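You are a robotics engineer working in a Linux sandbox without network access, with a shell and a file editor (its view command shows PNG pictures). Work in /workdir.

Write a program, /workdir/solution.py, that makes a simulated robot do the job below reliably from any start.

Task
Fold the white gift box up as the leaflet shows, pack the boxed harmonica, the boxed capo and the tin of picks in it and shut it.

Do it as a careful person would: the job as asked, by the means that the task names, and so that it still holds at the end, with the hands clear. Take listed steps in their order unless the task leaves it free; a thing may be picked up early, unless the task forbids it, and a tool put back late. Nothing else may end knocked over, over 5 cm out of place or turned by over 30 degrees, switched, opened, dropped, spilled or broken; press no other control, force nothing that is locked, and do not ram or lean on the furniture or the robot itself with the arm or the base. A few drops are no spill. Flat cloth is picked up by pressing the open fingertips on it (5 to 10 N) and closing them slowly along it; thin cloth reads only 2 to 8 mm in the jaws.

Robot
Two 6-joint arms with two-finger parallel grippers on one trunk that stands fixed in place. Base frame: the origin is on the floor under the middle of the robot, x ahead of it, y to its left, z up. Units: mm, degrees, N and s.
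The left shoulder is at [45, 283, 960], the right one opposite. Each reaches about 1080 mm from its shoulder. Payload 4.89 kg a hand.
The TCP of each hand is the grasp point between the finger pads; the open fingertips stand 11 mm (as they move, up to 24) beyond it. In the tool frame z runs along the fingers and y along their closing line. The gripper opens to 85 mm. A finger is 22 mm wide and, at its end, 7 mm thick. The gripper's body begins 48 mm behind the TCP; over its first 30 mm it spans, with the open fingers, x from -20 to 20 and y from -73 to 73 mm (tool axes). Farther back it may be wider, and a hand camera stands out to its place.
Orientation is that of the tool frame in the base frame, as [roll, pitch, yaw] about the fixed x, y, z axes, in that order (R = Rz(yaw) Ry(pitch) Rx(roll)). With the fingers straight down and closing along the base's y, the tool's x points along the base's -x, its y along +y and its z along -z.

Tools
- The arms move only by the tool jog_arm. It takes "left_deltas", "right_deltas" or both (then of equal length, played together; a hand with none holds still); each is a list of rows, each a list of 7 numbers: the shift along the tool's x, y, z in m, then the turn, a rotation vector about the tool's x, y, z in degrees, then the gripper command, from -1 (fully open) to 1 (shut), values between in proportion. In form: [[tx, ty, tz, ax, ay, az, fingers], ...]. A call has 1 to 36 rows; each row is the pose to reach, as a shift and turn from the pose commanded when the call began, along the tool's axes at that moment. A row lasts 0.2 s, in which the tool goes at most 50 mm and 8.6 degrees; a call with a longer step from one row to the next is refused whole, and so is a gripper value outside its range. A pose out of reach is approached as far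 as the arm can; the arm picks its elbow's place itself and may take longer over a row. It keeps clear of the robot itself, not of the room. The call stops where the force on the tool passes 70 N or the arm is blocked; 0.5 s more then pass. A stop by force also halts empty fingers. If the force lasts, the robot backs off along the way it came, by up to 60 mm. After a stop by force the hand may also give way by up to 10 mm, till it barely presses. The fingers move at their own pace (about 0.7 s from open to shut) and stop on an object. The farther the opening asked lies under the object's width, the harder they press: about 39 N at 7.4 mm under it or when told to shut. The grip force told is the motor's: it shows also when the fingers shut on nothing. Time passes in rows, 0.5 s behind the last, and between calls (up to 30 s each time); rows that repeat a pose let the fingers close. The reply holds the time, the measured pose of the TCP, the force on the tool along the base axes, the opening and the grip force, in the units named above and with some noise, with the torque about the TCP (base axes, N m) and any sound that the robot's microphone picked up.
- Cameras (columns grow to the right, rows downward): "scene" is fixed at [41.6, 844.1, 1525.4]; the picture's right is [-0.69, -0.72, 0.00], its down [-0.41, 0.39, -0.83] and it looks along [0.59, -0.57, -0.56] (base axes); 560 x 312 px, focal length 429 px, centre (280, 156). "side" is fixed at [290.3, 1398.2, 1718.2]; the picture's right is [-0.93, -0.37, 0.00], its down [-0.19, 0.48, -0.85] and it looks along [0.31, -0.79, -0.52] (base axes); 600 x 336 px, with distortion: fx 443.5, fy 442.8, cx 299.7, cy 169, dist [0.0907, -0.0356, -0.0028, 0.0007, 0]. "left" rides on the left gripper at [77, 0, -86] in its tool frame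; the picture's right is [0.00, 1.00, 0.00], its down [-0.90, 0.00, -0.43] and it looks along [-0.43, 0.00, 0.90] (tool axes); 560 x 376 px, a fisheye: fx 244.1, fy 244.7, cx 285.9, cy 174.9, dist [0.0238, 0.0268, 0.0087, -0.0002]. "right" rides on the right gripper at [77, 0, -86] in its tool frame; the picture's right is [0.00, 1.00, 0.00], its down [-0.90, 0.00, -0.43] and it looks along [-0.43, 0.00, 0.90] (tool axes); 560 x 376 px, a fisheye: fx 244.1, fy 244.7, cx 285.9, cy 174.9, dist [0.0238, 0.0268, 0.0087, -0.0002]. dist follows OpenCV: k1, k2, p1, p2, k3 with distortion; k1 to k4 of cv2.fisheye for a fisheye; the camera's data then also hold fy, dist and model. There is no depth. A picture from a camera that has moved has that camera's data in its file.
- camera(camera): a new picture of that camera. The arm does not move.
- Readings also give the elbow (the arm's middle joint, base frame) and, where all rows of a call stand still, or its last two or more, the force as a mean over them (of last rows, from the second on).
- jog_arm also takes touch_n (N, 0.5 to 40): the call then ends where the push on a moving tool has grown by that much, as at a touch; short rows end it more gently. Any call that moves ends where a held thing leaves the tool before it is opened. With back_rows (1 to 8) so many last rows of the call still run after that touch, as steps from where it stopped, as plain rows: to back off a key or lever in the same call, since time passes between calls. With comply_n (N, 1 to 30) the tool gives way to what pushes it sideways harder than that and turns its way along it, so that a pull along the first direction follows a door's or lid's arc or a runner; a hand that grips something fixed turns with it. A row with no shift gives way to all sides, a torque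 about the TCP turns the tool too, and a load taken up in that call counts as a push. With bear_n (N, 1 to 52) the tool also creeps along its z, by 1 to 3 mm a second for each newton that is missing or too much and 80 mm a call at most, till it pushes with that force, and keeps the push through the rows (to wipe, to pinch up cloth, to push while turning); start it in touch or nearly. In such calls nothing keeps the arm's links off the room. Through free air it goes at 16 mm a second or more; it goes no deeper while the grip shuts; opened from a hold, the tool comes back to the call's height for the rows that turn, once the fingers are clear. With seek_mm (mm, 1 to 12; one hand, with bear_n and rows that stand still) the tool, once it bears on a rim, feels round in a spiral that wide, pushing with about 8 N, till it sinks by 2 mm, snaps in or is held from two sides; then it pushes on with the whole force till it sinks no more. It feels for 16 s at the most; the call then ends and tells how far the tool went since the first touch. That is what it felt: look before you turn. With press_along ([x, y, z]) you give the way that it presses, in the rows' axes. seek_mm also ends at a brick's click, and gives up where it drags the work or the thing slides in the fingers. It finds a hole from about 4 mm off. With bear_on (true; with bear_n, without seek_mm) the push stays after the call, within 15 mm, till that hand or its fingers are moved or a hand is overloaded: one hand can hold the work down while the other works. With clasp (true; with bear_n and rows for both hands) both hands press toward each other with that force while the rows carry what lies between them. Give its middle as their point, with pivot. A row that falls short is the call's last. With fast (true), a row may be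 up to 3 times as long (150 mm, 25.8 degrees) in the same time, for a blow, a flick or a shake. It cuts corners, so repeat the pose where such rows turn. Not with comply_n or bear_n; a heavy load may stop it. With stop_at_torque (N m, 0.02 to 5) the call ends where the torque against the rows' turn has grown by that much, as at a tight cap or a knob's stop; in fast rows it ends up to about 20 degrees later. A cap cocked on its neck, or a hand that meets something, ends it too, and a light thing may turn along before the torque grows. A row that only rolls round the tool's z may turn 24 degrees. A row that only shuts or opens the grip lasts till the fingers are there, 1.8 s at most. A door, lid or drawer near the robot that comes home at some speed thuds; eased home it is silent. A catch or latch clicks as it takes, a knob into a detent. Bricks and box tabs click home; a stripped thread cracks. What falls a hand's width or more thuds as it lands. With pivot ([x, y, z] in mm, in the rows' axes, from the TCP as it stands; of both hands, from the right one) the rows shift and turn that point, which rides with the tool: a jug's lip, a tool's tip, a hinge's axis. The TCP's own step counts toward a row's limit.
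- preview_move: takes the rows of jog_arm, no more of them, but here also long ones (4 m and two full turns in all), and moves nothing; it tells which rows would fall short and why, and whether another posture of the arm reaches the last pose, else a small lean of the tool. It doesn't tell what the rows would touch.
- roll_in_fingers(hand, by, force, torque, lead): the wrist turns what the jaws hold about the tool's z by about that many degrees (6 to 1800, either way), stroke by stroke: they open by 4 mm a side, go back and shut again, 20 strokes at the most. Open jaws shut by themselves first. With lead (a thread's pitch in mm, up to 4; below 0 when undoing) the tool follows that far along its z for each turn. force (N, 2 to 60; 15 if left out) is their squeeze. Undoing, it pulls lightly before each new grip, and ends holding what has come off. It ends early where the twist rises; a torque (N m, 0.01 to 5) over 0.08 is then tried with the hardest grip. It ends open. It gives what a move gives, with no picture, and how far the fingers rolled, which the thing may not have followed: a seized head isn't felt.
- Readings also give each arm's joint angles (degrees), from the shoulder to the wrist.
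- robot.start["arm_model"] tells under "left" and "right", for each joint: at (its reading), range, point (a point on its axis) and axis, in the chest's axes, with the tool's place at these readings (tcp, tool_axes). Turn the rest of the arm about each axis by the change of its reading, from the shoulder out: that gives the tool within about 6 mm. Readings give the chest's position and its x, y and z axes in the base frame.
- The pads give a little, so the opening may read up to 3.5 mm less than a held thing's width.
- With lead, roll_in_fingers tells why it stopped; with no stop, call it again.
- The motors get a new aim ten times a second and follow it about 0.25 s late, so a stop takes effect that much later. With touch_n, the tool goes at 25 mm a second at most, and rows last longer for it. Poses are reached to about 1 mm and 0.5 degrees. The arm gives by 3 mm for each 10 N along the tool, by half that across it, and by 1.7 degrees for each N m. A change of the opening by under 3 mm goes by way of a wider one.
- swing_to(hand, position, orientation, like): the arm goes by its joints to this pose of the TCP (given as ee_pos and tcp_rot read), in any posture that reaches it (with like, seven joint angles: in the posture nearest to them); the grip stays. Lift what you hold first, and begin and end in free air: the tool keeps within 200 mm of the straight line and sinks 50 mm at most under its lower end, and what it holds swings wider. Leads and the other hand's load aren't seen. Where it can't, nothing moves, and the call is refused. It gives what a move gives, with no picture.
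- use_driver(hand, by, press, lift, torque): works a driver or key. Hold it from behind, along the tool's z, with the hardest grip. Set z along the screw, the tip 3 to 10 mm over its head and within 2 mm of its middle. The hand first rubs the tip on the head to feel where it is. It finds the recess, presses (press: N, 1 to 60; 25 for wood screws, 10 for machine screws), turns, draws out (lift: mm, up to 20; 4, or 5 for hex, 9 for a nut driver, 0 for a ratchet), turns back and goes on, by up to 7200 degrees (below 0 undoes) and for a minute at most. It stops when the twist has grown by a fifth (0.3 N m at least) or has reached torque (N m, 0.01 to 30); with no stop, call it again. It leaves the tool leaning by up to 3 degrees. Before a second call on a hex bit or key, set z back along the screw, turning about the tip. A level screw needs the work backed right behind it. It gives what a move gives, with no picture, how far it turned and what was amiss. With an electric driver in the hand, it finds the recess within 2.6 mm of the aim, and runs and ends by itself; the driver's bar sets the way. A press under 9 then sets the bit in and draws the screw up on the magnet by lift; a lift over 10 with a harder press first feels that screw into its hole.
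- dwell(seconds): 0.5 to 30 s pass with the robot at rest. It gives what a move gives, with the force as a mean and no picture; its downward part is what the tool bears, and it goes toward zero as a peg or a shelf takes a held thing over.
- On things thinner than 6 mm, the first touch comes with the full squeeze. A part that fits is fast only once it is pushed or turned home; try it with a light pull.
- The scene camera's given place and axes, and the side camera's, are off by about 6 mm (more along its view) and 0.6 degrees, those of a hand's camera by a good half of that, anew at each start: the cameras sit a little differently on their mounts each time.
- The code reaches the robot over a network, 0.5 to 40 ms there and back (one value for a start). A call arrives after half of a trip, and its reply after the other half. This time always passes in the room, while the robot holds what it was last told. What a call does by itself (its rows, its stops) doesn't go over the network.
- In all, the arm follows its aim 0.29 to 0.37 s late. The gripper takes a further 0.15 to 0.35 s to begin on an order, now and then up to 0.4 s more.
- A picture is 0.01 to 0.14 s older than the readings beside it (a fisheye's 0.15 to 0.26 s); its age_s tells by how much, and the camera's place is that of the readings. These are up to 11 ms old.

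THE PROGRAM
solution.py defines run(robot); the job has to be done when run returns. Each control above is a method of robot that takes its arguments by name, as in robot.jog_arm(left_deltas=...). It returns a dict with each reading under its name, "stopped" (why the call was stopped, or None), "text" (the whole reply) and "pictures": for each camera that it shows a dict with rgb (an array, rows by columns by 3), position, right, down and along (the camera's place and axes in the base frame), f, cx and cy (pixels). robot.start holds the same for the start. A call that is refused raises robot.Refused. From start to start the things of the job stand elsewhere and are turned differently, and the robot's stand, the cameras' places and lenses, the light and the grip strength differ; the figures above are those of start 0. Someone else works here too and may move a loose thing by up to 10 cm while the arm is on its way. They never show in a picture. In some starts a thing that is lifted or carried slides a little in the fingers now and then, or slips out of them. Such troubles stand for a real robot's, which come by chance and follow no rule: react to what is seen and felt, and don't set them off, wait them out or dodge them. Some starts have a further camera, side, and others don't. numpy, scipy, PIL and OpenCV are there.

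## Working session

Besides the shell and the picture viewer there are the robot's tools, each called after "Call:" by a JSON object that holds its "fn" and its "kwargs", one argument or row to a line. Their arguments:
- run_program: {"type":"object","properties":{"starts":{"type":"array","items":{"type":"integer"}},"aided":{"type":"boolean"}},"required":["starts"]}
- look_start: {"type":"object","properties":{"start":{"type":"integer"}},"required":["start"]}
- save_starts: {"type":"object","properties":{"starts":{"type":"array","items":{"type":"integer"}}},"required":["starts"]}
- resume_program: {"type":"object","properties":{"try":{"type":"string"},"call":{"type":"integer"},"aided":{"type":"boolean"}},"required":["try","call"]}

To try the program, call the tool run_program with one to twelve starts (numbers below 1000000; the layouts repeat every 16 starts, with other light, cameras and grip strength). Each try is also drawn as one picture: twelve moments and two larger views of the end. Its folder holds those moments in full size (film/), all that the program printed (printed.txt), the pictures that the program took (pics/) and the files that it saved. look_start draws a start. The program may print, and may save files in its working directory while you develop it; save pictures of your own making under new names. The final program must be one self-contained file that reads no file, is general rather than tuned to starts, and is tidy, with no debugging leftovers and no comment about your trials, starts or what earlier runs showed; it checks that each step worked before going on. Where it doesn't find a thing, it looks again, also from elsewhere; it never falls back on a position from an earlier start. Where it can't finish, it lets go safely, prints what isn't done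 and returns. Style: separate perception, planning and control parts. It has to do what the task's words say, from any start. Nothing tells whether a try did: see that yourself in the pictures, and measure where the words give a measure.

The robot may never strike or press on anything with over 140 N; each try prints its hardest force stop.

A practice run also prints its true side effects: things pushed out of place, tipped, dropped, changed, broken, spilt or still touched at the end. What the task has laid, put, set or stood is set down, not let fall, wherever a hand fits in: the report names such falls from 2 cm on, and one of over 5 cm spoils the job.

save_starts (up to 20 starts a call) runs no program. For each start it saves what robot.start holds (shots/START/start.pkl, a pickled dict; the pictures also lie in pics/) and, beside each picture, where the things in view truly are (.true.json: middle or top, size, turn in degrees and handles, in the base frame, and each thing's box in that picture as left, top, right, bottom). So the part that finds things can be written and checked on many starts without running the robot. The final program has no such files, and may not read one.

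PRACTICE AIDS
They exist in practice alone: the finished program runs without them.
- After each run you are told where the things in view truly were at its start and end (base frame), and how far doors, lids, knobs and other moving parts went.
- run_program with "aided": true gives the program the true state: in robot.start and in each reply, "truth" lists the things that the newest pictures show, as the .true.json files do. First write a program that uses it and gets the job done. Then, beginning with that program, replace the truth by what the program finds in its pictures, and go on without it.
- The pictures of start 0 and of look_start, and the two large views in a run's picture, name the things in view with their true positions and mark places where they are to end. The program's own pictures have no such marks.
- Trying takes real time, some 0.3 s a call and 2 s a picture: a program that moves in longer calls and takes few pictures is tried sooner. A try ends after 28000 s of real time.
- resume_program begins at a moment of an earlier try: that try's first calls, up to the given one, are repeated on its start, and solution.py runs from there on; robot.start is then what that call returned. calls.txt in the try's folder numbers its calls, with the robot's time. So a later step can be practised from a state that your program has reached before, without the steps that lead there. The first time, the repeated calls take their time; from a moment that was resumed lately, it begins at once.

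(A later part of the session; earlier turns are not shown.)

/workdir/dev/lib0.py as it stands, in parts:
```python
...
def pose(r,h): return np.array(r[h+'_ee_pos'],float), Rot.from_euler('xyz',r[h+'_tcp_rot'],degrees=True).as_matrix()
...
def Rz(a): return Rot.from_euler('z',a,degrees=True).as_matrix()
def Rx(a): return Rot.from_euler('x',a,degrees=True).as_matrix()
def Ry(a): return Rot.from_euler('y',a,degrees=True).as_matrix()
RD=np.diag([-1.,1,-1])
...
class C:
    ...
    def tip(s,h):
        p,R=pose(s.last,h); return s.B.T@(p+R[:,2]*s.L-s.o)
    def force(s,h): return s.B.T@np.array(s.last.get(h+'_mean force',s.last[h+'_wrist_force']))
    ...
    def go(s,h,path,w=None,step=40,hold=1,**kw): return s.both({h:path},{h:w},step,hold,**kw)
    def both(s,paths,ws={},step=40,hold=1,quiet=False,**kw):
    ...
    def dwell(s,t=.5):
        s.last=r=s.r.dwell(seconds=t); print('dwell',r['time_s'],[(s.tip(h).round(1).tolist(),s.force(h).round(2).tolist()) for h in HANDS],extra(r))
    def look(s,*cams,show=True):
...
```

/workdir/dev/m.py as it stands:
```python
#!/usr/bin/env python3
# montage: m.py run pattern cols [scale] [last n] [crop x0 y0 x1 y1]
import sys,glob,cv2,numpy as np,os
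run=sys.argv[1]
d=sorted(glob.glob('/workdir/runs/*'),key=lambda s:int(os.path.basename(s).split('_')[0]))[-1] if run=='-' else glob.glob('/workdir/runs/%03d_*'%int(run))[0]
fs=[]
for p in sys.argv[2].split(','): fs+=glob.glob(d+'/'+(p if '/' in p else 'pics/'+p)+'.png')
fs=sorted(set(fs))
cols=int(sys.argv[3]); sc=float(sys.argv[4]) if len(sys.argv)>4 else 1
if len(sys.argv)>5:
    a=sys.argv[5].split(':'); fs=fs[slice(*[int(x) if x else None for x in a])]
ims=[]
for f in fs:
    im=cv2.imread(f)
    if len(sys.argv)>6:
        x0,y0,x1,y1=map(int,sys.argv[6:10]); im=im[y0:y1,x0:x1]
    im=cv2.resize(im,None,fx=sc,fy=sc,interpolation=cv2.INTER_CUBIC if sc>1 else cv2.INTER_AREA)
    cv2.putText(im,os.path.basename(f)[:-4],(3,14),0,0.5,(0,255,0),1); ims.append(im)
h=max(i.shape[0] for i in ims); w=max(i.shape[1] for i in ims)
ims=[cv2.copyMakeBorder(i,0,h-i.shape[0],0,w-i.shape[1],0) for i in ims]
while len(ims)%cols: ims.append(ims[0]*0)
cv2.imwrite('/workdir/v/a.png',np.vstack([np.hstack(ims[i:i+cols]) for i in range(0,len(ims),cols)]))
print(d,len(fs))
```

View /workdir/v/a.png

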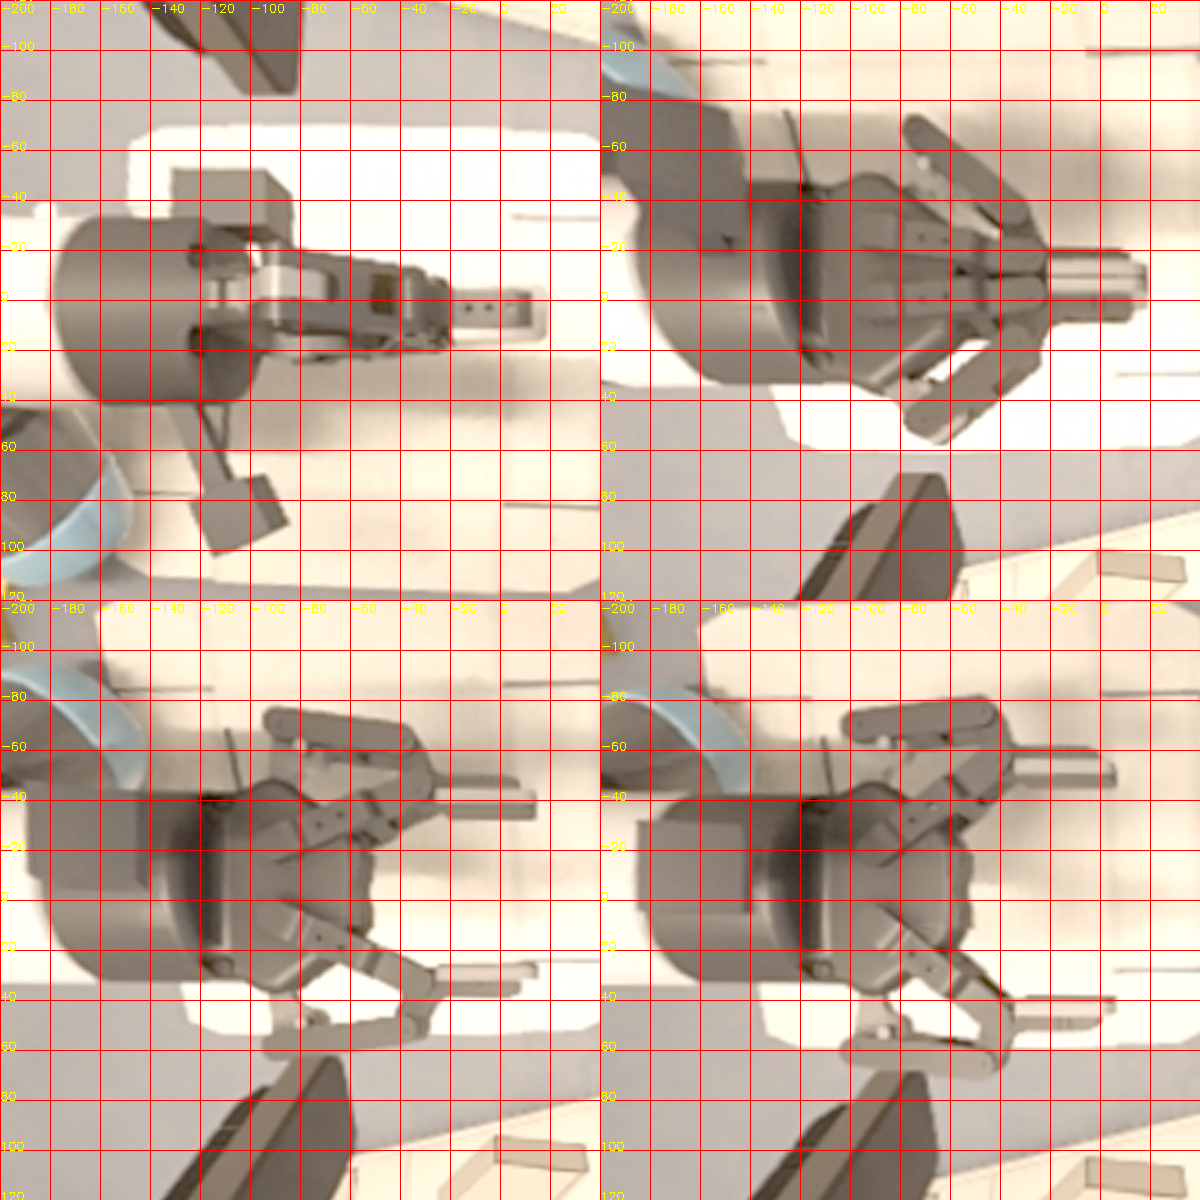

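```bash
cd /workdir
cat > dev/e1.py <<'E'
np.set_printoptions(suppress=True)
def run(robot):
    c=C(robot,(755,-102,740),1.65)
    RL=Rx(-35)@Rz(-90)@RD; R=Rx(10)@Rz(90)@RD
    y=0
    c.both({'left':[((10,30,100),RL),((10,30,15),RL)],'right':[((-152,-100,150),R),((-146,y,15),R)]},{'left':0,'right':0})
    c.go('left',[((10,30,0),RL)],touch_n=3,step=5,hold=0)
    c.go('left',[(c.tip('left'),RL)],bear_n=30,bear_on=True,hold=3,press_along=list(RL.T@[0,0,-1.]))
    c.go('right',[((-146,y,-5),R)],touch_n=3,step=5,hold=0)
    z=c.tip('right')[2]+.3
    px=list(R.T@[1.,0,0])
    c.go('right',[((-146,y,z),R)],bear_n=8,press_along=px,hold=4)
    x=c.tip('right')[0]
    c.go('right',[((x,y,z+22),R)],bear_n=8,press_along=px,hold=0,step=2.5); c.look('scene','right')
    def P(th,r=44):
        t=np.radians(th)
        if th<=90: return (-81.5-52*np.cos(t)-1.4*np.sin(t)-7,y,max(1,1.4+52*np.sin(t)-4))
        return (-81.5-r*np.cos(t)-1.4*np.sin(t)-7,y,1.4+r*np.sin(t)-1.4*np.cos(t)+2)
    def arc(a,b,hold=3):
        n=int(abs(b-a)/10)+1
        c.go('right',[(P(t),R) for t in np.linspace(a,b,n+1)],hold=hold); c.look('right')
    arc(35,93); c.dwell(1); c.dwell(5); c.dwell(25)
    arc(93,30); 
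    for k in range(3): arc(30,93); arc(93,30)
    arc(30,125); c.dwell(1); c.dwell(20); arc(125,55)
    arc(55,137); arc(137,65); c.look('scene','side','left')
E
cat dev/lib0.py dev/e1.py > solution.py
```

```text
(no output)
```

Call:
{"fn": "run_program", "kwargs": {
  "starts": [3],
  "aided": true
}}

```text
start 3: the program ran to its end; ended at 104 s after 40 calls; force stops 0; side effects: fan box is still touched; picture: runs/009_start3/film.png
truly, at the start (base frame, mm): white gift box middle [755.0, -102.0, 741.0], turned 2.0 degrees; boxed harmonica middle [786.0, 318.0, 750.0], turned -90.0 degrees; white gift box inside top [755.0, -100.0, 743.0], turned 2.0 degrees; boxed capo middle [643.0, -340.0, 749.0], turned 12.0 degrees; tin of picks middle [680.0, 300.0, 748.0], turned 13.0 degrees; white gift box lid flap middle [746.0, 223.0, 741.0], turned to -0.0 degrees (shut 90.0, open 0.0); white gift box lid middle [749.0, 119.0, 741.0], turned to 0.0 degrees (shut 90.0, open 0.0); white gift box left lid wing middle [651.0, 120.0, 741.0], turned to 0.0 degrees (shut 90.0, open 0.0); white gift box left front ear middle [650.0, -217.0, 741.0], turned to -0.0 degrees (shut 90.0, open 0.0); white gift box right lid wing middle [846.0, 125.0, 741.0], turned to 0.0 degrees (shut 90.0, open 0.0); white gift box wall top middle [759.0, -245.0, 741.0], turned to -0.0 degrees (shut 90.0, open 0.0); white gift box inner wall middle [760.0, -274.0, 741.0], turned to -0.0 degrees (shut 90.0, open 0.0); white gift box front wall middle [758.0, -215.0, 741.0], turned to -0.0 degrees (shut 90.0, open 0.0); white gift box left side middle [647.0, -105.0, 741.0], turned to -0.0 degrees (shut 90.0, open 0.0); white gift box back wall middle [752.0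, 11.0, 741.0], turned to -0.0 degrees (shut 90.0, open 0.0); white gift box left back ear middle [644.0, 8.0, 741.0], turned to 0.0 degrees (shut 90.0, open 0.0)
truly, at the end (base frame, mm): white gift box middle [757.0, -102.0, 741.0], turned 2.0 degrees; boxed harmonica middle [786.0, 318.0, 750.0], turned -90.0 degrees; white gift box inside top [757.0, -101.0, 743.0], turned 2.0 degrees; boxed capo middle [643.0, -340.0, 749.0], turned 12.0 degrees; white gift box left side middle [649.0, -106.0, 742.0], turned to 0.1 degrees (shut 90.0, open 0.0); white gift box back wall middle [754.0, 11.0, 741.0], turned to 0.1 degrees (shut 90.0, open 0.0); white gift box right side middle [865.0, -99.0, 742.0], turned to 0.1 degrees (shut 90.0, open 0.0); white gift box right back ear middle [862.0, 13.0, 742.0], turned to 0.1 degrees (shut 90.0, open 0.0); white gift box left front ear middle [652.0, -218.0, 742.0], turned to -0.0 degrees (shut 90.0, open 0.0); white gift box left back ear middle [646.0, 7.0, 742.0], turned to 0.1 degrees (shut 90.0, open 0.0); white gift box front wall middle [760.0, -216.0, 742.0], turned to 0.1 degrees (shut 90.0, open 0.0); white gift box lid middle [750.0, 119.0, 742.0], turned to -0.1 degrees (shut 90.0, open 0.0); white gift box right front ear middle [868.0, -212.0, 742.0], turned to -0.0 degrees (shut 90.0, open 0.0); white gift box wall top middle [761.0, -245.0, 742.0], turned to -0.0 degrees (shut 90.0, open 0.0); white gift box right lid wing middle [848.0, 125.0, 742.0], turned to -0.0 degrees (shut 90.0, open 0.0); white gift box left lid wing middle [653.0, 119.0, 742.0], turned to -0.0 degrees (shut 90.0, open 0.0)
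truly, parts that move: white gift box lid flap turns from 90 (shut) to 0 (open) degrees: -0 at the start, -0 to -0 on the way, -0 at the end; white gift box lid turns from 90 (shut) to 0 (open) degrees: 0 at the start, -0.1 to 0 on the way, -0.1 at the end; white gift box left lid wing turns from 90 (shut) to 0 (open) degrees: 0 at the start, 0 to 0 on the way, -0 at the end; white gift box left front ear turns from 90 (shut) to 0 (open) degrees: -0 at the start, -0 to -0 on the way, -0 at the end; white gift box right lid wing turns from 90 (shut) to 0 (open) degrees: 0 at the start, 0 to 0 on the way, -0 at the end; white gift box wall top turns from 90 (shut) to 0 (open) degrees: -0 at the start, -0 to -0 on the way, -0 at the end; white gift box inner wall turns from 90 (shut) to 0 (open) degrees: -0 at the start, -0 to -0 on the way, -0 at the end; white gift box front wall turns from 90 (shut) to 0 (open) degrees: -0 at the start, -0 to 0.1 on the way, 0.1 at the end
d pose now lies on the row's line, as far along as t"]
10.2 right want [-146.     0.     2.1] tip [-138.3    0.2    2.1] F [-3.5 -0.7  0.5] w 0.0 []
12.6 right want [-138.3    0.    24.1] tip [-130.2    0.2   23.9] F [ 0.7 -0.2 -0.3] w 0.0 []
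   truth {} [([756.0, -102.0, 741.0], 2.0, 0)]
16.1 right want [-87.6   0.   47.4] tip [-87.2  -0.3  46.7] F [0.  0.1 0.1] w 0.0 []
   truth {} [([756.0, -102.0, 741.0], 2.0, 0)]
dwell 17.7 [([12.0, 29.6, 8.7], [-3.46, 2.27, 29.6]), ([-87.2, -0.2, 46.7], [0.06, 0.09, -0.08])] []
dwell 23.2 [([12.0, 29.5, 8.7], [-3.41, 2.37, 29.53]), ([-87.2, -0.2, 46.6], [-0.08, -0.15, 0.16])] []
dwell 48.7 [([12.2, 29.4, 8.7], [-3.03, 2.07, 29.41]), ([-87.2, -0.2, 46.6], [-0.02, 0.02, 0.02])] []
51.6 right want [-134.2    0.    23.4] tip [-133.3   -0.8   23.1] F [ 0.1  0.2 -0.1] w 0.0 []
   truth {} [([757.0, -102.0, 741.0], 2.0, 0)]
54.4 right want [-87.6   0.   47.4] tip [-87.2  -0.9  46.9] F [ 0.3 -0.3 -0.1] w 0.0 []
   truth {} [([757.0, -102.0, 741.0], 2.0, 0)]
57.3 right want [-134.2    0.    23.4] tip [-133.2    0.8   24. ] F [ 0.1  0.1 -0.2] w 0.0 []
   truth {} [([757.0, -102.0, 741.0], 2.0, 0)]
60.1 right want [-87.6   0.   47.4] tip [-88.3  -0.   47.3] F [0.2 0.2 0.2] w 0.0 []
   truth {} [([757.0, -102.0, 741.0], 2.0, 0)]
63.0 right want [-134.2    0.    23.4] tip [-134.    -0.7   23.4] F [-0.  -0.2  0. ] w 0.0 []
   truth {} [([757.0, -102.0, 741.0], 2.0, 0)]
65.8 right want [-87.6   0.   47.4] tip [-87.5  -0.5  46.1] F [-0.   0.  -0.2] w 0.0 []
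   truth {} [([757.0, -102.0, 741.0], 2.0, 0)]
68.7 right want [-134.2    0.    23.4] tip [-133.8    0.4   23.4] F [ 0.2 -0.1 -0.1] w 0.0 []
   truth {} [([757.0, -102.0, 741.0], 2.0, 0)]
72.2 right want [-64.4   0.   40.2] tip [-64.5  -1.1  39.9] F [ 0.2 -0.1  0. ] w 0.0 []
   truth {} [([757.0, -102.0, 741.0], 2.0, 0)]
dwell 73.7 [([12.4, 29.1, 8.6], [-2.26, 1.62, 29.09]), ([-64.5, -1.1, 39.9], [0.08, 0.08, 0.13])] []
dwell 94.2 [([12.5, 29.0, 8.6], [-2.07, 1.44, 29.12]), ([-64.5, -1.1, 39.9], [-0.03, -0.02, -0.04])] []
97.3 right want [-119.5    0.    40. ] tip [-118.4   -1.1   40.1] F [-0.1  0.3  0.2] w 0.0 []
   truth {} [([757.0, -102.0, 741.0], 2.0, 0)]
100.5 right want [-57.3   0.   34.4] tip [-56.6  -0.9  34.1] F [ 0.2 -0.2  0.1] w 0.0 []
   truth {} [([757.0, -102.0, 741.0], 2.0, 0)]
103.6 right want [-111.7    0.    44.5] tip [-111.    -0.3   44.1] F [-0.  -0.1  0.1] w 0.0 []
   truth {} [([757.0, -102.0, 741.0], 2.0, 0)]
   truth {} [([757.0, -102.0, 741.0], 2.0, 0)]
```

```bash
cd /workdir; dev/p 200 | head -22; dev/m.py - '*right,*left,*scene' 3 1 -6:
```

```text
/workdir/runs/009_start3/
4.2 left want [10 30 15] tip [10.3 29.6 17. ] F [-0.1 -1.1 -0.6] w 0.0 []
4.2 right want [-146    0   15] tip [-147.5    0.5   13.2] F [ 0.2 -0.1 -0.5] w 0.0 []
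5.6 left want [10 30  0] tip [10.6 29.4  9.1] F [ 0.7 -0.3  0.6] w 0.0 ["stopped in row 4 (left hand): the force on the tool changed by as much as was asked; the commanded pose now lies on the row's l
7.0 left want [10.6 29.4  9.1] tip [10.5 29.8  8.6] F [-6.7  2.7 23.5] w 0.0 []
8.6 right want [-146    0   -5] tip [-147.2   -0.5    1.8] F [0.8 0.1 2. ] w 0.0 ["stopped in row 5 (right hand): the force on the tool changed by as much as was asked; the commanded pose now lies on 
10.2 right want [-146.     0.     2.1] tip [-138.3    0.2    2.1] F [-3.5 -0.7  0.5] w 0.0 []
12.6 right want [-138.3    0.    24.1] tip [-130.2    0.2   23.9] F [ 0.7 -0.2 -0.3] w 0.0 []
   truth {} [([756.0, -102.0, 741.0], 2.0, 0)]
16.1 right want [-87.6   0.   47.4] tip [-87.2  -0.3  46.7] F [0.  0.1 0.1] w 0.0 []
   truth {} [([756.0, -102.0, 741.0], 2.0, 0)]
dwell 17.7 [([12.0, 29.6, 8.7], [-3.46, 2.27, 29.6]), ([-87.2, -0.2, 46.7], [0.06, 0.09, -0.08])] []
dwell 23.2 [([12.0, 29.5, 8.7], [-3.41, 2.37, 29.53]), ([-87.2, -0.2, 46.6], [-0.08, -0.15, 0.16])] []
dwell 48.7 [([12.2, 29.4, 8.7], [-3.03, 2.07, 29.41]), ([-87.2, -0.2, 46.6], [-0.02, 0.02, 0.02])] []
51.6 right want [-134.2    0.    23.4] tip [-133.3   -0.8   23.1] F [ 0.1  0.2 -0.1] w 0.0 []
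   truth {} [([757.0, -102.0, 741.0], 2.0, 0)]
54.4 right want [-87.6   0.   47.4] tip [-87.2  -0.9  46.9] F [ 0.3 -0.3 -0.1] w 0.0 []
   truth {} [([757.0, -102.0, 741.0], 2.0, 0)]
57.3 right want [-134.2    0.    23.4] tip [-133.2    0.8   24. ] F [ 0.1  0.1 -0.2] w 0.0 []
   truth {} [([757.0, -102.0, 741.0], 2.0, 0)]
60.1 right want [-87.6   0.   47.4] tip [-88.3  -0.   47.3] F [0.2 0.2 0.2] w 0.0 []
   truth {} [([757.0, -102.0, 741.0], 2.0, 0)]
/workdir/runs/009_start3 6
```

View /workdir/v/a.png

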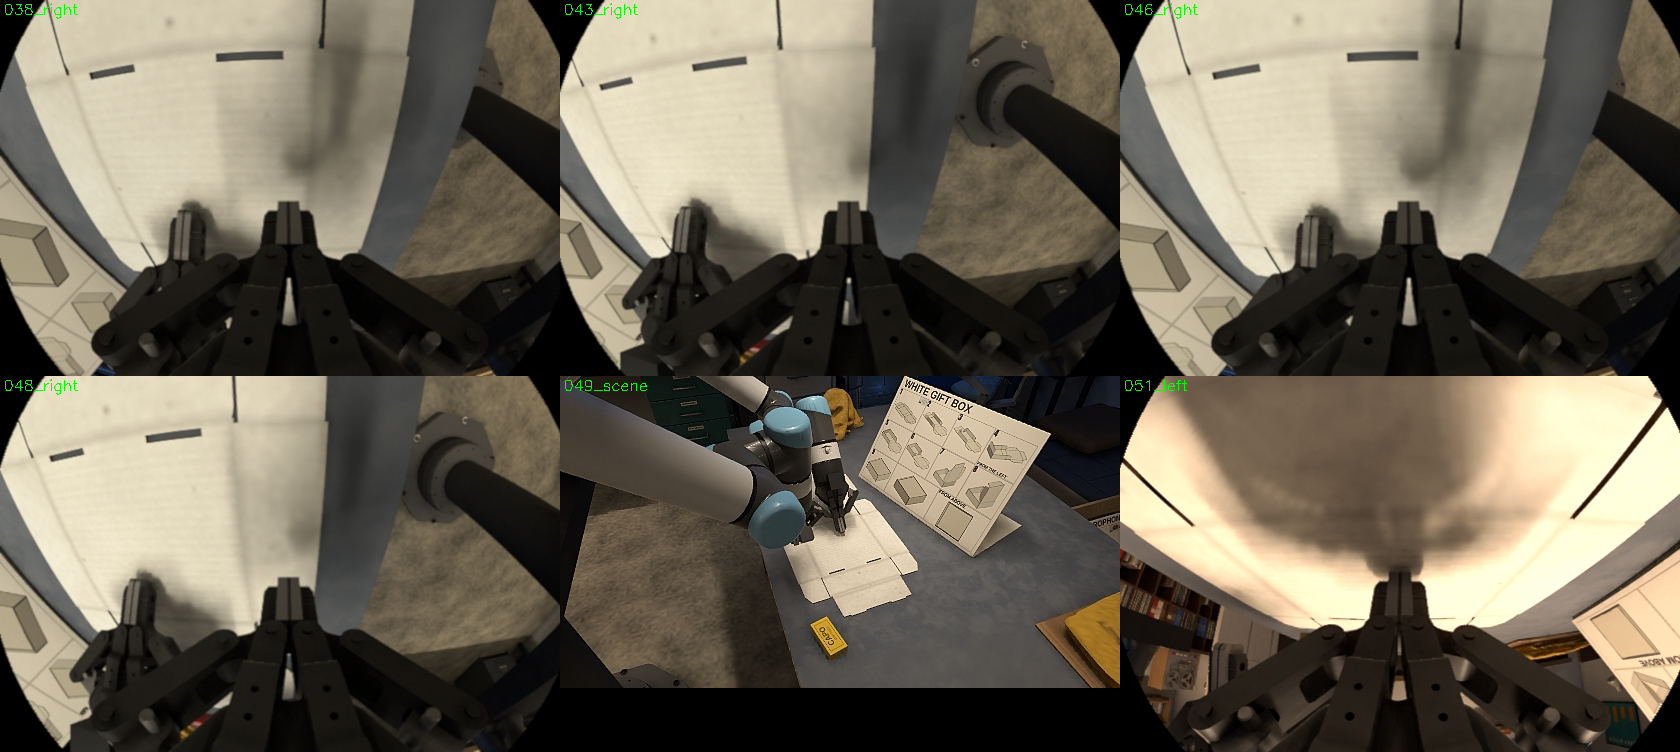

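```bash
cd /workdir; head -8 runs/009_start3/calls.txt; cat > dev/e1.py <<'E'
np.set_printoptions(suppress=True)
def run(robot):
    c=C(robot,(756.5,-102,740),1.65)
    R=Rx(10)@Rz(90)@RD
    y=0
    px=list(R.T@[1.,0,0])
    c.go('right',[(c.tip('right'),R)],bear_n=9,press_along=px,hold=8)
    x,_,z=c.tip('right')
    c.go('right',[((x,y,z),R)]*5+[((x,y,z+22),R)],bear_n=9,press_along=px,hold=0,step=2); T=c.look('scene','right')
    if T['white gift box left side']['now']<10: return
    def P(th,r=44):
        t=np.radians(th)
        if th<=90: return (-81.5-52*np.cos(t)-1.4*np.sin(t)-7,y,max(1,1.4+52*np.sin(t)-4))
        return (-81.5-r*np.cos(t)-1.4*np.sin(t)-7,y,1.4+r*np.sin(t)-1.4*np.cos(t)+2)
    def arc(a,b,hold=3):
        n=int(abs(b-a)/10)+1
        c.go('right',[(P(t),R) for t in np.linspace(a,b,n+1)],hold=hold); c.look('right')
    arc(35,93); c.dwell(1); c.dwell(5); c.dwell(25)
    arc(93,30); 
    for k in range(3): arc(30,93); arc(93,30)
    arc(30,125); c.dwell(1); c.dwell(20); arc(125,55)
    arc(55,137); arc(137,65); c.look('scene','side','left')
E
cat dev/lib0.py dev/e1.py > solution.py
```

```text
1 4.2 s jog_arm
2 5.6 s jog_arm
3 7.0 s jog_arm
4 8.6 s jog_arm
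5 10.2 s jog_arm
6 12.6 s jog_arm
7 12.6 s camera
8 12.7 s camera
```

Call:
{"fn": "resume_program", "kwargs": {
  "try": "runs/009_start3",
  "call": 5,
  "aided": true
}}

```text
start 3: the program ran to its end; ended at 17 s after 4 calls; force stops 0; side effects: fan box is still touched; picture: runs/010_start3/film.png
truly, at the start (base frame, mm): white gift box middle [755.0, -102.0, 741.0], turned 2.0 degrees; boxed harmonica middle [786.0, 318.0, 750.0], turned -90.0 degrees; white gift box inside top [755.0, -100.0, 743.0], turned 2.0 degrees; boxed capo middle [643.0, -340.0, 749.0], turned 12.0 degrees; tin of picks middle [680.0, 300.0, 748.0], turned 13.0 degrees; white gift box lid flap middle [746.0, 223.0, 741.0], turned to -0.0 degrees (shut 90.0, open 0.0); white gift box lid middle [749.0, 119.0, 741.0], turned to 0.0 degrees (shut 90.0, open 0.0); white gift box left lid wing middle [651.0, 120.0, 741.0], turned to 0.0 degrees (shut 90.0, open 0.0); white gift box left front ear middle [650.0, -217.0, 741.0], turned to -0.0 degrees (shut 90.0, open 0.0); white gift box right lid wing middle [846.0, 125.0, 741.0], turned to 0.0 degrees (shut 90.0, open 0.0); white gift box wall top middle [759.0, -245.0, 741.0], turned to -0.0 degrees (shut 90.0, open 0.0); white gift box inner wall middle [760.0, -274.0, 741.0], turned to -0.0 degrees (shut 90.0, open 0.0); white gift box front wall middle [758.0, -215.0, 741.0], turned to -0.0 degrees (shut 90.0, open 0.0); white gift box left side middle [647.0, -105.0, 741.0], turned to -0.0 degrees (shut 90.0, open 0.0); white gift box back wall middle [752.0, 11.0, 741.0], turned to -0.0 degrees (shut 90.0, open 0.0); white gift box left back ear middle [644.0, 8.0, 741.0], turned to 0.0 degrees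 (shut 90.0, open 0.0)
truly, at the end (base frame, mm): white gift box middle [757.0, -102.0, 741.0], turned 2.0 degrees; boxed harmonica middle [786.0, 318.0, 750.0], turned -90.0 degrees; white gift box inside top [757.0, -100.0, 743.0], turned 2.0 degrees; boxed capo middle [643.0, -340.0, 749.0], turned 12.0 degrees; tin of picks middle [680.0, 300.0, 748.0], turned 13.0 degrees; white gift box left side middle [649.0, -105.0, 741.0], turned to 0.1 degrees (shut 90.0, open 0.0); white gift box back wall middle [754.0, 11.0, 741.0], turned to 0.1 degrees (shut 90.0, open 0.0); white gift box right side middle [865.0, -99.0, 741.0], turned to 0.1 degrees (shut 90.0, open 0.0); white gift box left front ear middle [653.0, -218.0, 742.0], turned to -0.0 degrees (shut 90.0, open 0.0); white gift box right back ear middle [862.0, 14.0, 742.0], turned to 0.1 degrees (shut 90.0, open 0.0); white gift box left back ear middle [646.0, 7.0, 741.0], turned to 0.1 degrees (shut 90.0, open 0.0); white gift box front wall middle [761.0, -215.0, 742.0], turned to 0.1 degrees (shut 90.0, open 0.0); white gift box lid middle [750.0, 119.0, 742.0], turned to -0.1 degrees (shut 90.0, open 0.0); white gift box right front ear middle [869.0, -211.0, 742.0], turned to -0.0 degrees (shut 90.0, open 0.0); white gift box wall top middle [762.0, -245.0, 742.0], turned to -0.0 degrees (shut 90.0, open 0.0); white gift box right lid wing middle [848.0, 126.0, 742.0], turned to 0.0 degrees (shut 90.0, open 0.0)
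truly, parts that move: white gift box lid flap turns from 90 (shut) to 0 (open) degrees: -0 at the start, -0 to -0 on the way, -0 at the end; white gift box lid turns from 90 (shut) to 0 (open) degrees: 0 at the start, -0.1 to 0 on the way, -0.1 at the end; white gift box left lid wing turns from 90 (shut) to 0 (open) degrees: 0 at the start, 0 to 0 on the way, 0 at the end; white gift box left front ear turns from 90 (shut) to 0 (open) degrees: -0 at the start, -0 to -0 on the way, -0 at the end; white gift box right lid wing turns from 90 (shut) to 0 (open) degrees: 0 at the start, 0 to 0 on the way, 0 at the end; white gift box wall top turns from 90 (shut) to 0 (open) degrees: -0 at the start, -0 to -0 on the way, -0 at the end; white gift box inner wall turns from 90 (shut) to 0 (open) degrees: -0 at the start, -0 to -0 on the way, -0 at the end; white gift box front wall turns from 90 (shut) to 0 (open) degrees: -0 at the start, -0 to 0.1 on the way, 0.1 at the end
12.6 right want [-140.     0.4    2.1] tip [-138.8    0.     2. ] F [-8.6 -1.   1.2] w 0.0 []
16.6 right want [-138.8    0.    24. ] tip [-129.9    0.3   24.2] F [-0.5 -0.3  0.8] w 0.0 []
   truth {} [([757.0, -102.0, 741.0], 2.0, 0)]
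```

```bash
cd /workdir; dev/p 200 | head -12
```

```text
/workdir/runs/010_start3/
12.6 right want [-140.     0.4    2.1] tip [-138.8    0.     2. ] F [-8.6 -1.   1.2] w 0.0 []
16.6 right want [-138.8    0.    24. ] tip [-129.9    0.3   24.2] F [-0.5 -0.3  0.8] w 0.0 []
   truth {} [([757.0, -102.0, 741.0], 2.0, 0)]
```

```bash
cd /workdir; cat > dev/e1.py <<'E'
np.set_printoptions(suppress=True)
def run(robot):
    c=C(robot,(756.5,-102,740),1.65)
    y=20
    def q(*a,**k):
        c.both({'right':a[0]},{},quiet=True,**k); return c.tip('right').round(1),c.force('right').round(1)
    for name,R,half,bear in (('back tilt',Rx(10)@Rz(90)@RD,6.5,0),('back vert',Rz(90)@RD,6.5,0),('back lean5',Ry(-5)@Rz(90)@RD,6.5,0),('side tilt',Rx(10)@RD,11,0),('side vert',RD,11,0),('side vert bear',RD,11,1)):
        print(name)
        x=-133-half-4
        q([((x-6,y,8),pose(c.last,'right')[1] if 0 else R)])
        q([((x,y,8),R)])
        q([((x,y,-5),R)],touch_n=3,step=5,hold=0)
        z=c.tip('right')[2]+.2
        x+=6
        for k in range(5):
            p,f=q([((x,y,z),R)],hold=3)
            if f[0]<-8: break
            x+=(9+f[0])*.4
        print('  ',p,f,x)
        px=list(R.T@[1.,0,0])
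        for dz in (2,4,6,8):
            if bear: print('  ',dz,*q([((c.tip('right')[0],y,z+dz),R)],hold=3,bear_n=9,press_along=px))
            else: print('  ',dz,*q([((x+dz*dz/104,y,z+dz),R)],hold=3))
        c.look('scene')
        q([((x-12,y,z+8),R)])
E
cat dev/lib0.py dev/e1.py > solution.py
```

```text
(no output)
```

Call:
{"fn": "resume_program", "kwargs": {
  "try": "runs/009_start3",
  "call": 4,
  "aided": true
}}

```text
start 3: the program ran to its end; ended at 89 s after 65 calls; force stops 0; side effects: fan box is still touched; picture: runs/011_start3/film.png
truly, at the start (base frame, mm): white gift box middle [755.0, -102.0, 741.0], turned 2.0 degrees; boxed harmonica middle [786.0, 318.0, 750.0], turned -90.0 degrees; white gift box inside top [755.0, -100.0, 743.0], turned 2.0 degrees; boxed capo middle [643.0, -340.0, 749.0], turned 12.0 degrees; tin of picks middle [680.0, 300.0, 748.0], turned 13.0 degrees; white gift box lid flap middle [746.0, 223.0, 741.0], turned to -0.0 degrees (shut 90.0, open 0.0); white gift box lid middle [749.0, 119.0, 741.0], turned to 0.0 degrees (shut 90.0, open 0.0); white gift box left lid wing middle [651.0, 120.0, 741.0], turned to 0.0 degrees (shut 90.0, open 0.0); white gift box left front ear middle [650.0, -217.0, 741.0], turned to -0.0 degrees (shut 90.0, open 0.0); white gift box right lid wing middle [846.0, 125.0, 741.0], turned to 0.0 degrees (shut 90.0, open 0.0); white gift box wall top middle [759.0, -245.0, 741.0], turned to -0.0 degrees (shut 90.0, open 0.0); white gift box inner wall middle [760.0, -274.0, 741.0], turned to -0.0 degrees (shut 90.0, open 0.0); white gift box front wall middle [758.0, -215.0, 741.0], turned to -0.0 degrees (shut 90.0, open 0.0); white gift box left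 side middle [647.0, -105.0, 741.0], turned to -0.0 degrees (shut 90.0, open 0.0); white gift box back wall middle [752.0, 11.0, 741.0], turned to -0.0 degrees (shut 90.0, open 0.0); white gift box left back ear middle [644.0, 8.0, 741.0], turned to 0.0 degrees (shut 90.0, open 0.0)
truly, at the end (base frame, mm): white gift box middle [758.0, -102.0, 741.0], turned 2.0 degrees; boxed harmonica middle [786.0, 318.0, 750.0], turned -90.0 degrees; white gift box inside top [758.0, -100.0, 743.0], turned 2.0 degrees; boxed capo middle [643.0, -340.0, 749.0], turned 12.0 degrees; tin of picks middle [680.0, 300.0, 748.0], turned 13.0 degrees; white gift box left side middle [650.0, -105.0, 742.0], turned to 0.2 degrees (shut 90.0, open 0.0); white gift box back wall middle [755.0, 11.0, 741.0], turned to 0.1 degrees (shut 90.0, open 0.0); white gift box left back ear middle [647.0, 7.0, 742.0], turned to 0.1 degrees (shut 90.0, open 0.0); white gift box right side middle [866.0, -99.0, 742.0], turned to 0.1 degrees (shut 90.0, open 0.0); white gift box right back ear middle [863.0, 13.0, 742.0], turned to 0.1 degrees (shut 90.0, open 0.0); white gift box left front ear middle [653.0, -218.0, 742.0], turned to -0.0 degrees (shut 90.0, open 0.0); white gift box front wall middle [761.0, -215.0, 742.0], turned to -0.0 degrees (shut 90.0, open 0.0); white gift box lid middle [752.0, 119.0, 742.0], turned to -0.1 degrees (shut 90.0, open 0.0); white gift box right front ear middle [869.0, -212.0, 742.0], turned to -0.0 degrees (shut 90.0, open 0.0); white gift box wall top middle [762.0, -245.0, 742.0], turned to -0.0 degrees (shut 90.0, open 0.0); white gift box right lid wing middle [850.0, 125.0, 742.0], turned to 0.0 degrees (shut 90.0, open 0.0)
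truly, parts that move: white gift box lid flap turns from 90 (shut) to 0 (open) degrees: -0 at the start, -0 to -0 on the way, -0 at the end; white gift box lid turns from 90 (shut) to 0 (open) degrees: 0 at the start, -0.1 to 0 on the way, -0.1 at the end; white gift box left lid wing turns from 90 (shut) to 0 (open) degrees: 0 at the start, 0 to 0 on the way, 0 at the end; white gift box left front ear turns from 90 (shut) to 0 (open) degrees: -0 at the start, -0 to -0 on the way, -0 at the end; white gift box right lid wing turns from 90 (shut) to 0 (open) degrees: 0 at the start, 0 to 0 on the way, 0 at the end; white gift box wall top turns from 90 (shut) to 0 (open) degrees: -0 at the start, -0 to -0 on the way, -0 at the end; white gift box inner wall turns from 90 (shut) to 0 (open) degrees: -0 at the start, -0 to -0 on the way, -0 at the end; white gift box front wall turns from 90 (shut) to 0 (open) degrees: -0 at the start, -0 to -0 on the way, -0 at the end
back tilt
   [-139.9   20.2    1.8] [-8.2 -2.4  1.9] -136.7
   2 [-139.9   20.2    2.8] [-7.5 -2.2 -0.4]
   4 [-139.4   20.3    3.8] [-7.5 -2.3 -0.6]
   6 [-139.3   20.3    7. ] [-5.4 -1.  -1.3]
   8 [-139.    20.4    8. ] [-5.8  0.2 -1.5]
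   truth {'left side': 6.8} [([757.0, -102.0, 741.0], 2.0, 0)]
back vert
   [-139.3   20.4   -0.1] [-10.2  -0.2   3.9] -135.86
   2 [-139.1   20.4   -0.1] [-8.7  0.5  0.3]
   4 [-138.9   20.4    1.6] [-8.4  0.9 -0.6]
   6 [-138.5   19.8    3.4] [-7.6  0.4 -0.8]
   8 [-138.5   20.1    5.2] [-7.7  0.7 -1. ]
   truth {'left side': 6.4} [([757.0, -102.0, 741.0], 2.0, 0)]
back lean5
   [-138.3   19.4    0.3] [-8.1 -0.2  0.5] -135.78
   2 [-138.4   19.4    1.8] [-6.5 -0.8 -0.6]
   4 [-138.1   19.4    3.6] [-8.   0.3 -1. ]
   6 [-137.6   19.7    5.2] [-8.3 -0.1 -1.1]
   8 [-137.4   19.4    7.2] [-8.2  0.2 -1.5]
   truth {'left side': 8.0} [([758.0, -102.0, 741.0], 2.0, 0)]
side tilt
   [-144.1   19.4    0.3] [-8.1 -1.4  1.3] -142
   2 [-144.1   19.3    1.6] [-9.2  0.6 -0.2]
   4 [-143.9   19.4    3.9] [-7.4 -0.3 -1. ]
   6 [-143.6   19.5    5.9] [-6.8  0.1 -1.2]
   8 [-143.2   19.4    7.6] [-8.1  0.7 -1.4]
   truth {'left side': 7.4} [([758.0, -102.0, 741.0], 2.0, 0)]
side vert
   [-144.    19.6   -0.1] [-11.   -1.8   2.3] -139.4
   2 [-143.9   19.6    0. ] [-10.4  -1.6  -0.4]
   4 [-143.6   19.9    1.8] [-10.   -1.4  -0.7]
   6 [-143.5   19.7    4.1] [-9.6 -1.4 -1. ]
   8 [-143.3   19.7    5.8] [-9.5 -1.6 -1.2]
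   truth {'left side': 6.5} [([758.0, -102.0, 741.0], 2.0, 0)]
side vert bear
   [-143.7   20.     0. ] [-11.9  -2.    4. ] -139.84
   2 [-143.6   19.8    1.5] [-6.1  0.2 -0.5]
   4 [-143.4   19.9    3.2] [-8.7 -1.8 -0.9]
   6 [-143.1   20.     5.8] [-8.7 -1.6 -1.3]
   8 [-142.8   20.     7.7] [-8.6 -1.9 -1.7]
   truth {'left side': 8.6} [([758.0, -102.0, 741.0], 2.0, 0)]
```

```bash
cd /workdir; dev/p 200 | head -12
```

```text
/workdir/runs/011_start3/
back tilt
   [-139.9   20.2    1.8] [-8.2 -2.4  1.9] -136.7
   2 [-139.9   20.2    2.8] [-7.5 -2.2 -0.4]
   4 [-139.4   20.3    3.8] [-7.5 -2.3 -0.6]
   6 [-139.3   20.3    7. ] [-5.4 -1.  -1.3]
   8 [-139.    20.4    8. ] [-5.8  0.2 -1.5]
   truth {'left side': 6.8} [([757.0, -102.0, 741.0], 2.0, 0)]
back vert
   [-139.3   20.4   -0.1] [-10.2  -0.2   3.9] -135.86
   2 [-139.1   20.4   -0.1] [-8.7  0.5  0.3]
   4 [-138.9   20.4    1.6] [-8.4  0.9 -0.6]
```

```bash
cd /workdir; cat > dev/e1.py <<'E'
np.set_printoptions(suppress=True)
def run(robot):
    c=C(robot,(756.5,-102,740),1.65)
    R=Rx(10)@Rz(90)@RD
    y=20
    x=-133-6.5-4
    c.go('right',[((x-3,y,8),R),((x,y,8),R)])
    c.go('right',[((x,y,-5),R)],touch_n=3,step=5,hold=0)
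    z=c.tip('right')[2]+.2
    x+=6
    for k in range(5):
        c.go('right',[((x,y,z),R)],hold=3); f=c.force('right')
        if f[0]<-8: break
        x+=(9+f[0])*.4
    c.go('right',[((x+52*(1-np.cos(t)),y,z+52*np.sin(t)),R) for t in np.radians(np.arange(4,41,4))],hold=3); T=c.look('scene','right')
    if T['white gift box left side']['now']<10: return
    def P(th,r=44):
        t=np.radians(th)
        if th<=90: return (-81.5-52*np.cos(t)-1.4*np.sin(t)-7,y,max(1,1.4+52*np.sin(t)-4))
        return (-81.5-r*np.cos(t)-1.4*np.sin(t)-7,y,1.4+r*np.sin(t)-1.4*np.cos(t)+2)
    def arc(a,b,hold=3):
        n=int(abs(b-a)/10)+1
        c.go('right',[(P(t),R) for t in np.linspace(a,b,n+1)],hold=hold); c.look('right')
    arc(45,93); c.dwell(1); c.dwell(5); c.dwell(25)
    arc(93,30); 
    for k in range(3): arc(30,93); arc(93,30)
    arc(30,125); c.dwell(1); c.dwell(20); arc(125,55)
    arc(55,137); arc(137,65); c.look('scene','side','left')
E
cat dev/lib0.py dev/e1.py > solution.py
```

```text
(no output)
```

Call:
{"fn": "resume_program", "kwargs": {
  "try": "runs/009_start3",
  "call": 4,
  "aided": true
}}

```text
start 3: the program ran to its end; ended at 18 s after 7 calls; force stops 0; side effects: fan box is still touched; picture: runs/012_start3/film.png
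truly, at the start (base frame, mm): white gift box middle [755.0, -102.0, 741.0], turned 2.0 degrees; boxed harmonica middle [786.0, 318.0, 750.0], turned -90.0 degrees; white gift box inside top [755.0, -100.0, 743.0], turned 2.0 degrees; boxed capo middle [643.0, -340.0, 749.0], turned 12.0 degrees; tin of picks middle [680.0, 300.0, 748.0], turned 13.0 degrees; white gift box lid flap middle [746.0, 223.0, 741.0], turned to -0.0 degrees (shut 90.0, open 0.0); white gift box lid middle [749.0, 119.0, 741.0], turned to 0.0 degrees (shut 90.0, open 0.0); white gift box left lid wing middle [651.0, 120.0, 741.0], turned to 0.0 degrees (shut 90.0, open 0.0); white gift box left front ear middle [650.0, -217.0, 741.0], turned to -0.0 degrees (shut 90.0, open 0.0); white gift box right lid wing middle [846.0, 125.0, 741.0], turned to 0.0 degrees (shut 90.0, open 0.0); white gift box wall top middle [759.0, -245.0, 741.0], turned to -0.0 degrees (shut 90.0, open 0.0); white gift box inner wall middle [760.0, -274.0, 741.0], turned to -0.0 degrees (shut 90.0, open 0.0); white gift box front wall middle [758.0, -215.0, 741.0], turned to -0.0 degrees (shut 90.0, open 0.0); white gift box left side middle [647.0, -105.0, 741.0], turned to -0.0 degrees (shut 90.0, open 0.0); white gift box back wall middle [752.0, 11.0, 741.0], turned to -0.0 degrees (shut 90.0, open 0.0); white gift box left back ear middle [644.0, 8.0, 741.0], turned to 0.0 degrees (shut 90.0, open 0.0)
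truly, at the end (base frame, mm): white gift box middle [757.0, -102.0, 741.0], turned 2.0 degrees; boxed harmonica middle [786.0, 318.0, 750.0], turned -90.0 degrees; white gift box inside top [757.0, -100.0, 743.0], turned 2.0 degrees; boxed capo middle [643.0, -340.0, 749.0], turned 12.0 degrees; tin of picks middle [680.0, 300.0, 748.0], turned 13.0 degrees; white gift box left side middle [649.0, -105.0, 742.0], turned to 0.1 degrees (shut 90.0, open 0.0); white gift box back wall middle [753.0, 11.0, 741.0], turned to 0.1 degrees (shut 90.0, open 0.0); white gift box right side middle [865.0, -99.0, 741.0], turned to 0.1 degrees (shut 90.0, open 0.0); white gift box left back ear middle [645.0, 7.0, 742.0], turned to 0.1 degrees (shut 90.0, open 0.0); white gift box right back ear middle [861.0, 14.0, 742.0], turned to 0.1 degrees (shut 90.0, open 0.0); white gift box left front ear middle [652.0, -218.0, 742.0], turned to -0.0 degrees (shut 90.0, open 0.0); white gift box front wall middle [760.0, -215.0, 742.0], turned to 0.1 degrees (shut 90.0, open 0.0); white gift box lid middle [750.0, 119.0, 742.0], turned to -0.1 degrees (shut 90.0, open 0.0); white gift box right front ear middle [868.0, -211.0, 742.0], turned to -0.0 degrees (shut 90.0, open 0.0); white gift box wall top middle [761.0, -245.0, 742.0], turned to -0.0 degrees (shut 90.0, open 0.0); white gift box right lid wing middle [848.0, 125.0, 742.0], turned to 0.0 degrees (shut 90.0, open 0.0)
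truly, parts that move: white gift box lid flap turns from 90 (shut) to 0 (open) degrees: -0 at the start, -0 to -0 on the way, -0 at the end; white gift box lid turns from 90 (shut) to 0 (open) degrees: 0 at the start, -0.1 to 0 on the way, -0.1 at the end; white gift box left lid wing turns from 90 (shut) to 0 (open) degrees: 0 at the start, 0 to 0 on the way, 0 at the end; white gift box left front ear turns from 90 (shut) to 0 (open) degrees: -0 at the start, -0 to -0 on the way, -0 at the end; white gift box right lid wing turns from 90 (shut) to 0 (open) degrees: 0 at the start, 0 to 0 on the way, 0 at the end; white gift box wall top turns from 90 (shut) to 0 (open) degrees: -0 at the start, -0 to -0 on the way, -0 at the end; white gift box inner wall turns from 90 (shut) to 0 (open) degrees: -0 at the start, -0 to -0 on the way, -0 at the end; white gift box front wall turns from 90 (shut) to 0 (open) degrees: -0 at the start, -0 to 0.1 on the way, 0.1 at the end
10.6 right want [-143.5   20.     8. ] tip [-143.7   20.2    8.2] F [ 0.3 -0.3  0.3] w 0.0 []
11.8 right want [-143.5   20.    -5. ] tip [-144.2   20.1    1.9] F [-0.8  0.9  1.7] w 0.0 ["stopped in row 3 (right hand): the force on the tool changed by as much as was asked; the commanded pose now lies on the row's line, as far along as t"]
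13.3 right want [-137.5   20.     2.1] tip [-139.7   19.9    1.7] F [-7.2 -0.6  1.9] w 0.0 []
14.7 right want [-136.8   20.     2.1] tip [-139.4   19.7    1.7] F [-8.7  0.5  1.7] w 0.0 []
18.0 right want [-124.6   20.    35.5] tip [-125.3   20.5   35.6] F [ 0.2 -0.1 -0.1] w 0.0 []
   truth {} [([757.0, -102.0, 741.0], 2.0, 0)]
```

```bash
cd /workdir; dev/p 200 | head -18
```

```text
/workdir/runs/012_start3/
10.6 right want [-143.5   20.     8. ] tip [-143.7   20.2    8.2] F [ 0.3 -0.3  0.3] w 0.0 []
11.8 right want [-143.5   20.    -5. ] tip [-144.2   20.1    1.9] F [-0.8  0.9  1.7] w 0.0 ["stopped in row 3 (right hand): the force on the tool changed by as much as was asked; the commanded pose no
13.3 right want [-137.5   20.     2.1] tip [-139.7   19.9    1.7] F [-7.2 -0.6  1.9] w 0.0 []
14.7 right want [-136.8   20.     2.1] tip [-139.4   19.7    1.7] F [-8.7  0.5  1.7] w 0.0 []
18.0 right want [-124.6   20.    35.5] tip [-125.3   20.5   35.6] F [ 0.2 -0.1 -0.1] w 0.0 []
   truth {} [([757.0, -102.0, 741.0], 2.0, 0)]
```

```bash
cd /workdir; cat > dev/e1.py <<'E'
np.set_printoptions(suppress=True)
def run(robot):
    c=C(robot,(756.5,-102,740),1.65)
    y=25
    def q(*a,**k):
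        c.both({'right':a[0]},{},quiet=True,**k); return c.tip('right').round(1),c.force('right').round(1)
    BT=Rx(10)@Rz(90)@RD
    for name,R,half,N,ths in (('back tilt',BT,6.5,9,[[2],[4],[6],[8],[10],[12],[14]]),('back tilt',BT,6.5,9,[[4,8]]),('back tilt',BT,6.5,14,[[4,8,12,14]]),('back vert',Rz(90)@RD,6.5,9,[[4,8,12,14]]),('side vert',RD,11,9,[[4,8,12,14]]),('side vert',RD,11,9,[[4,8,12,16,20,24]])):
        print(name,N)
        x=-133-half-4
        q([((x-6,y,8),R)])
        q([((x,y,8),R)])
        q([((x,y,-5),R)],touch_n=3,step=5,hold=0)
        z=c.tip('right')[2]+.2
        x+=6
        for k in range(5):
            p,f=q([((x,y,z),R)],hold=3)
            if f[0]<1-N: break
            x+=(N+f[0])*.4
        print('  ',p,f,round(x,1))
        for th in ths:
            print('  ',th,*q([((x+52*(1-np.cos(t)),y,z+52*np.sin(t)),R) for t in np.radians(th)],hold=3))
        q([((x-12,y,z+10),R)])
    print('friction')
    R=BT
    q([((-60,y-20,20),R)]); q([((-60,y-20,0),R)],touch_n=3,step=5,hold=0); z=c.tip('right')[2]-1.5
    for k in range(7): print(*q([((-60-2.5*k,y-20,z),R)],hold=0))
E
cat dev/lib0.py dev/e1.py > solution.py
```

```text
(no output)
```

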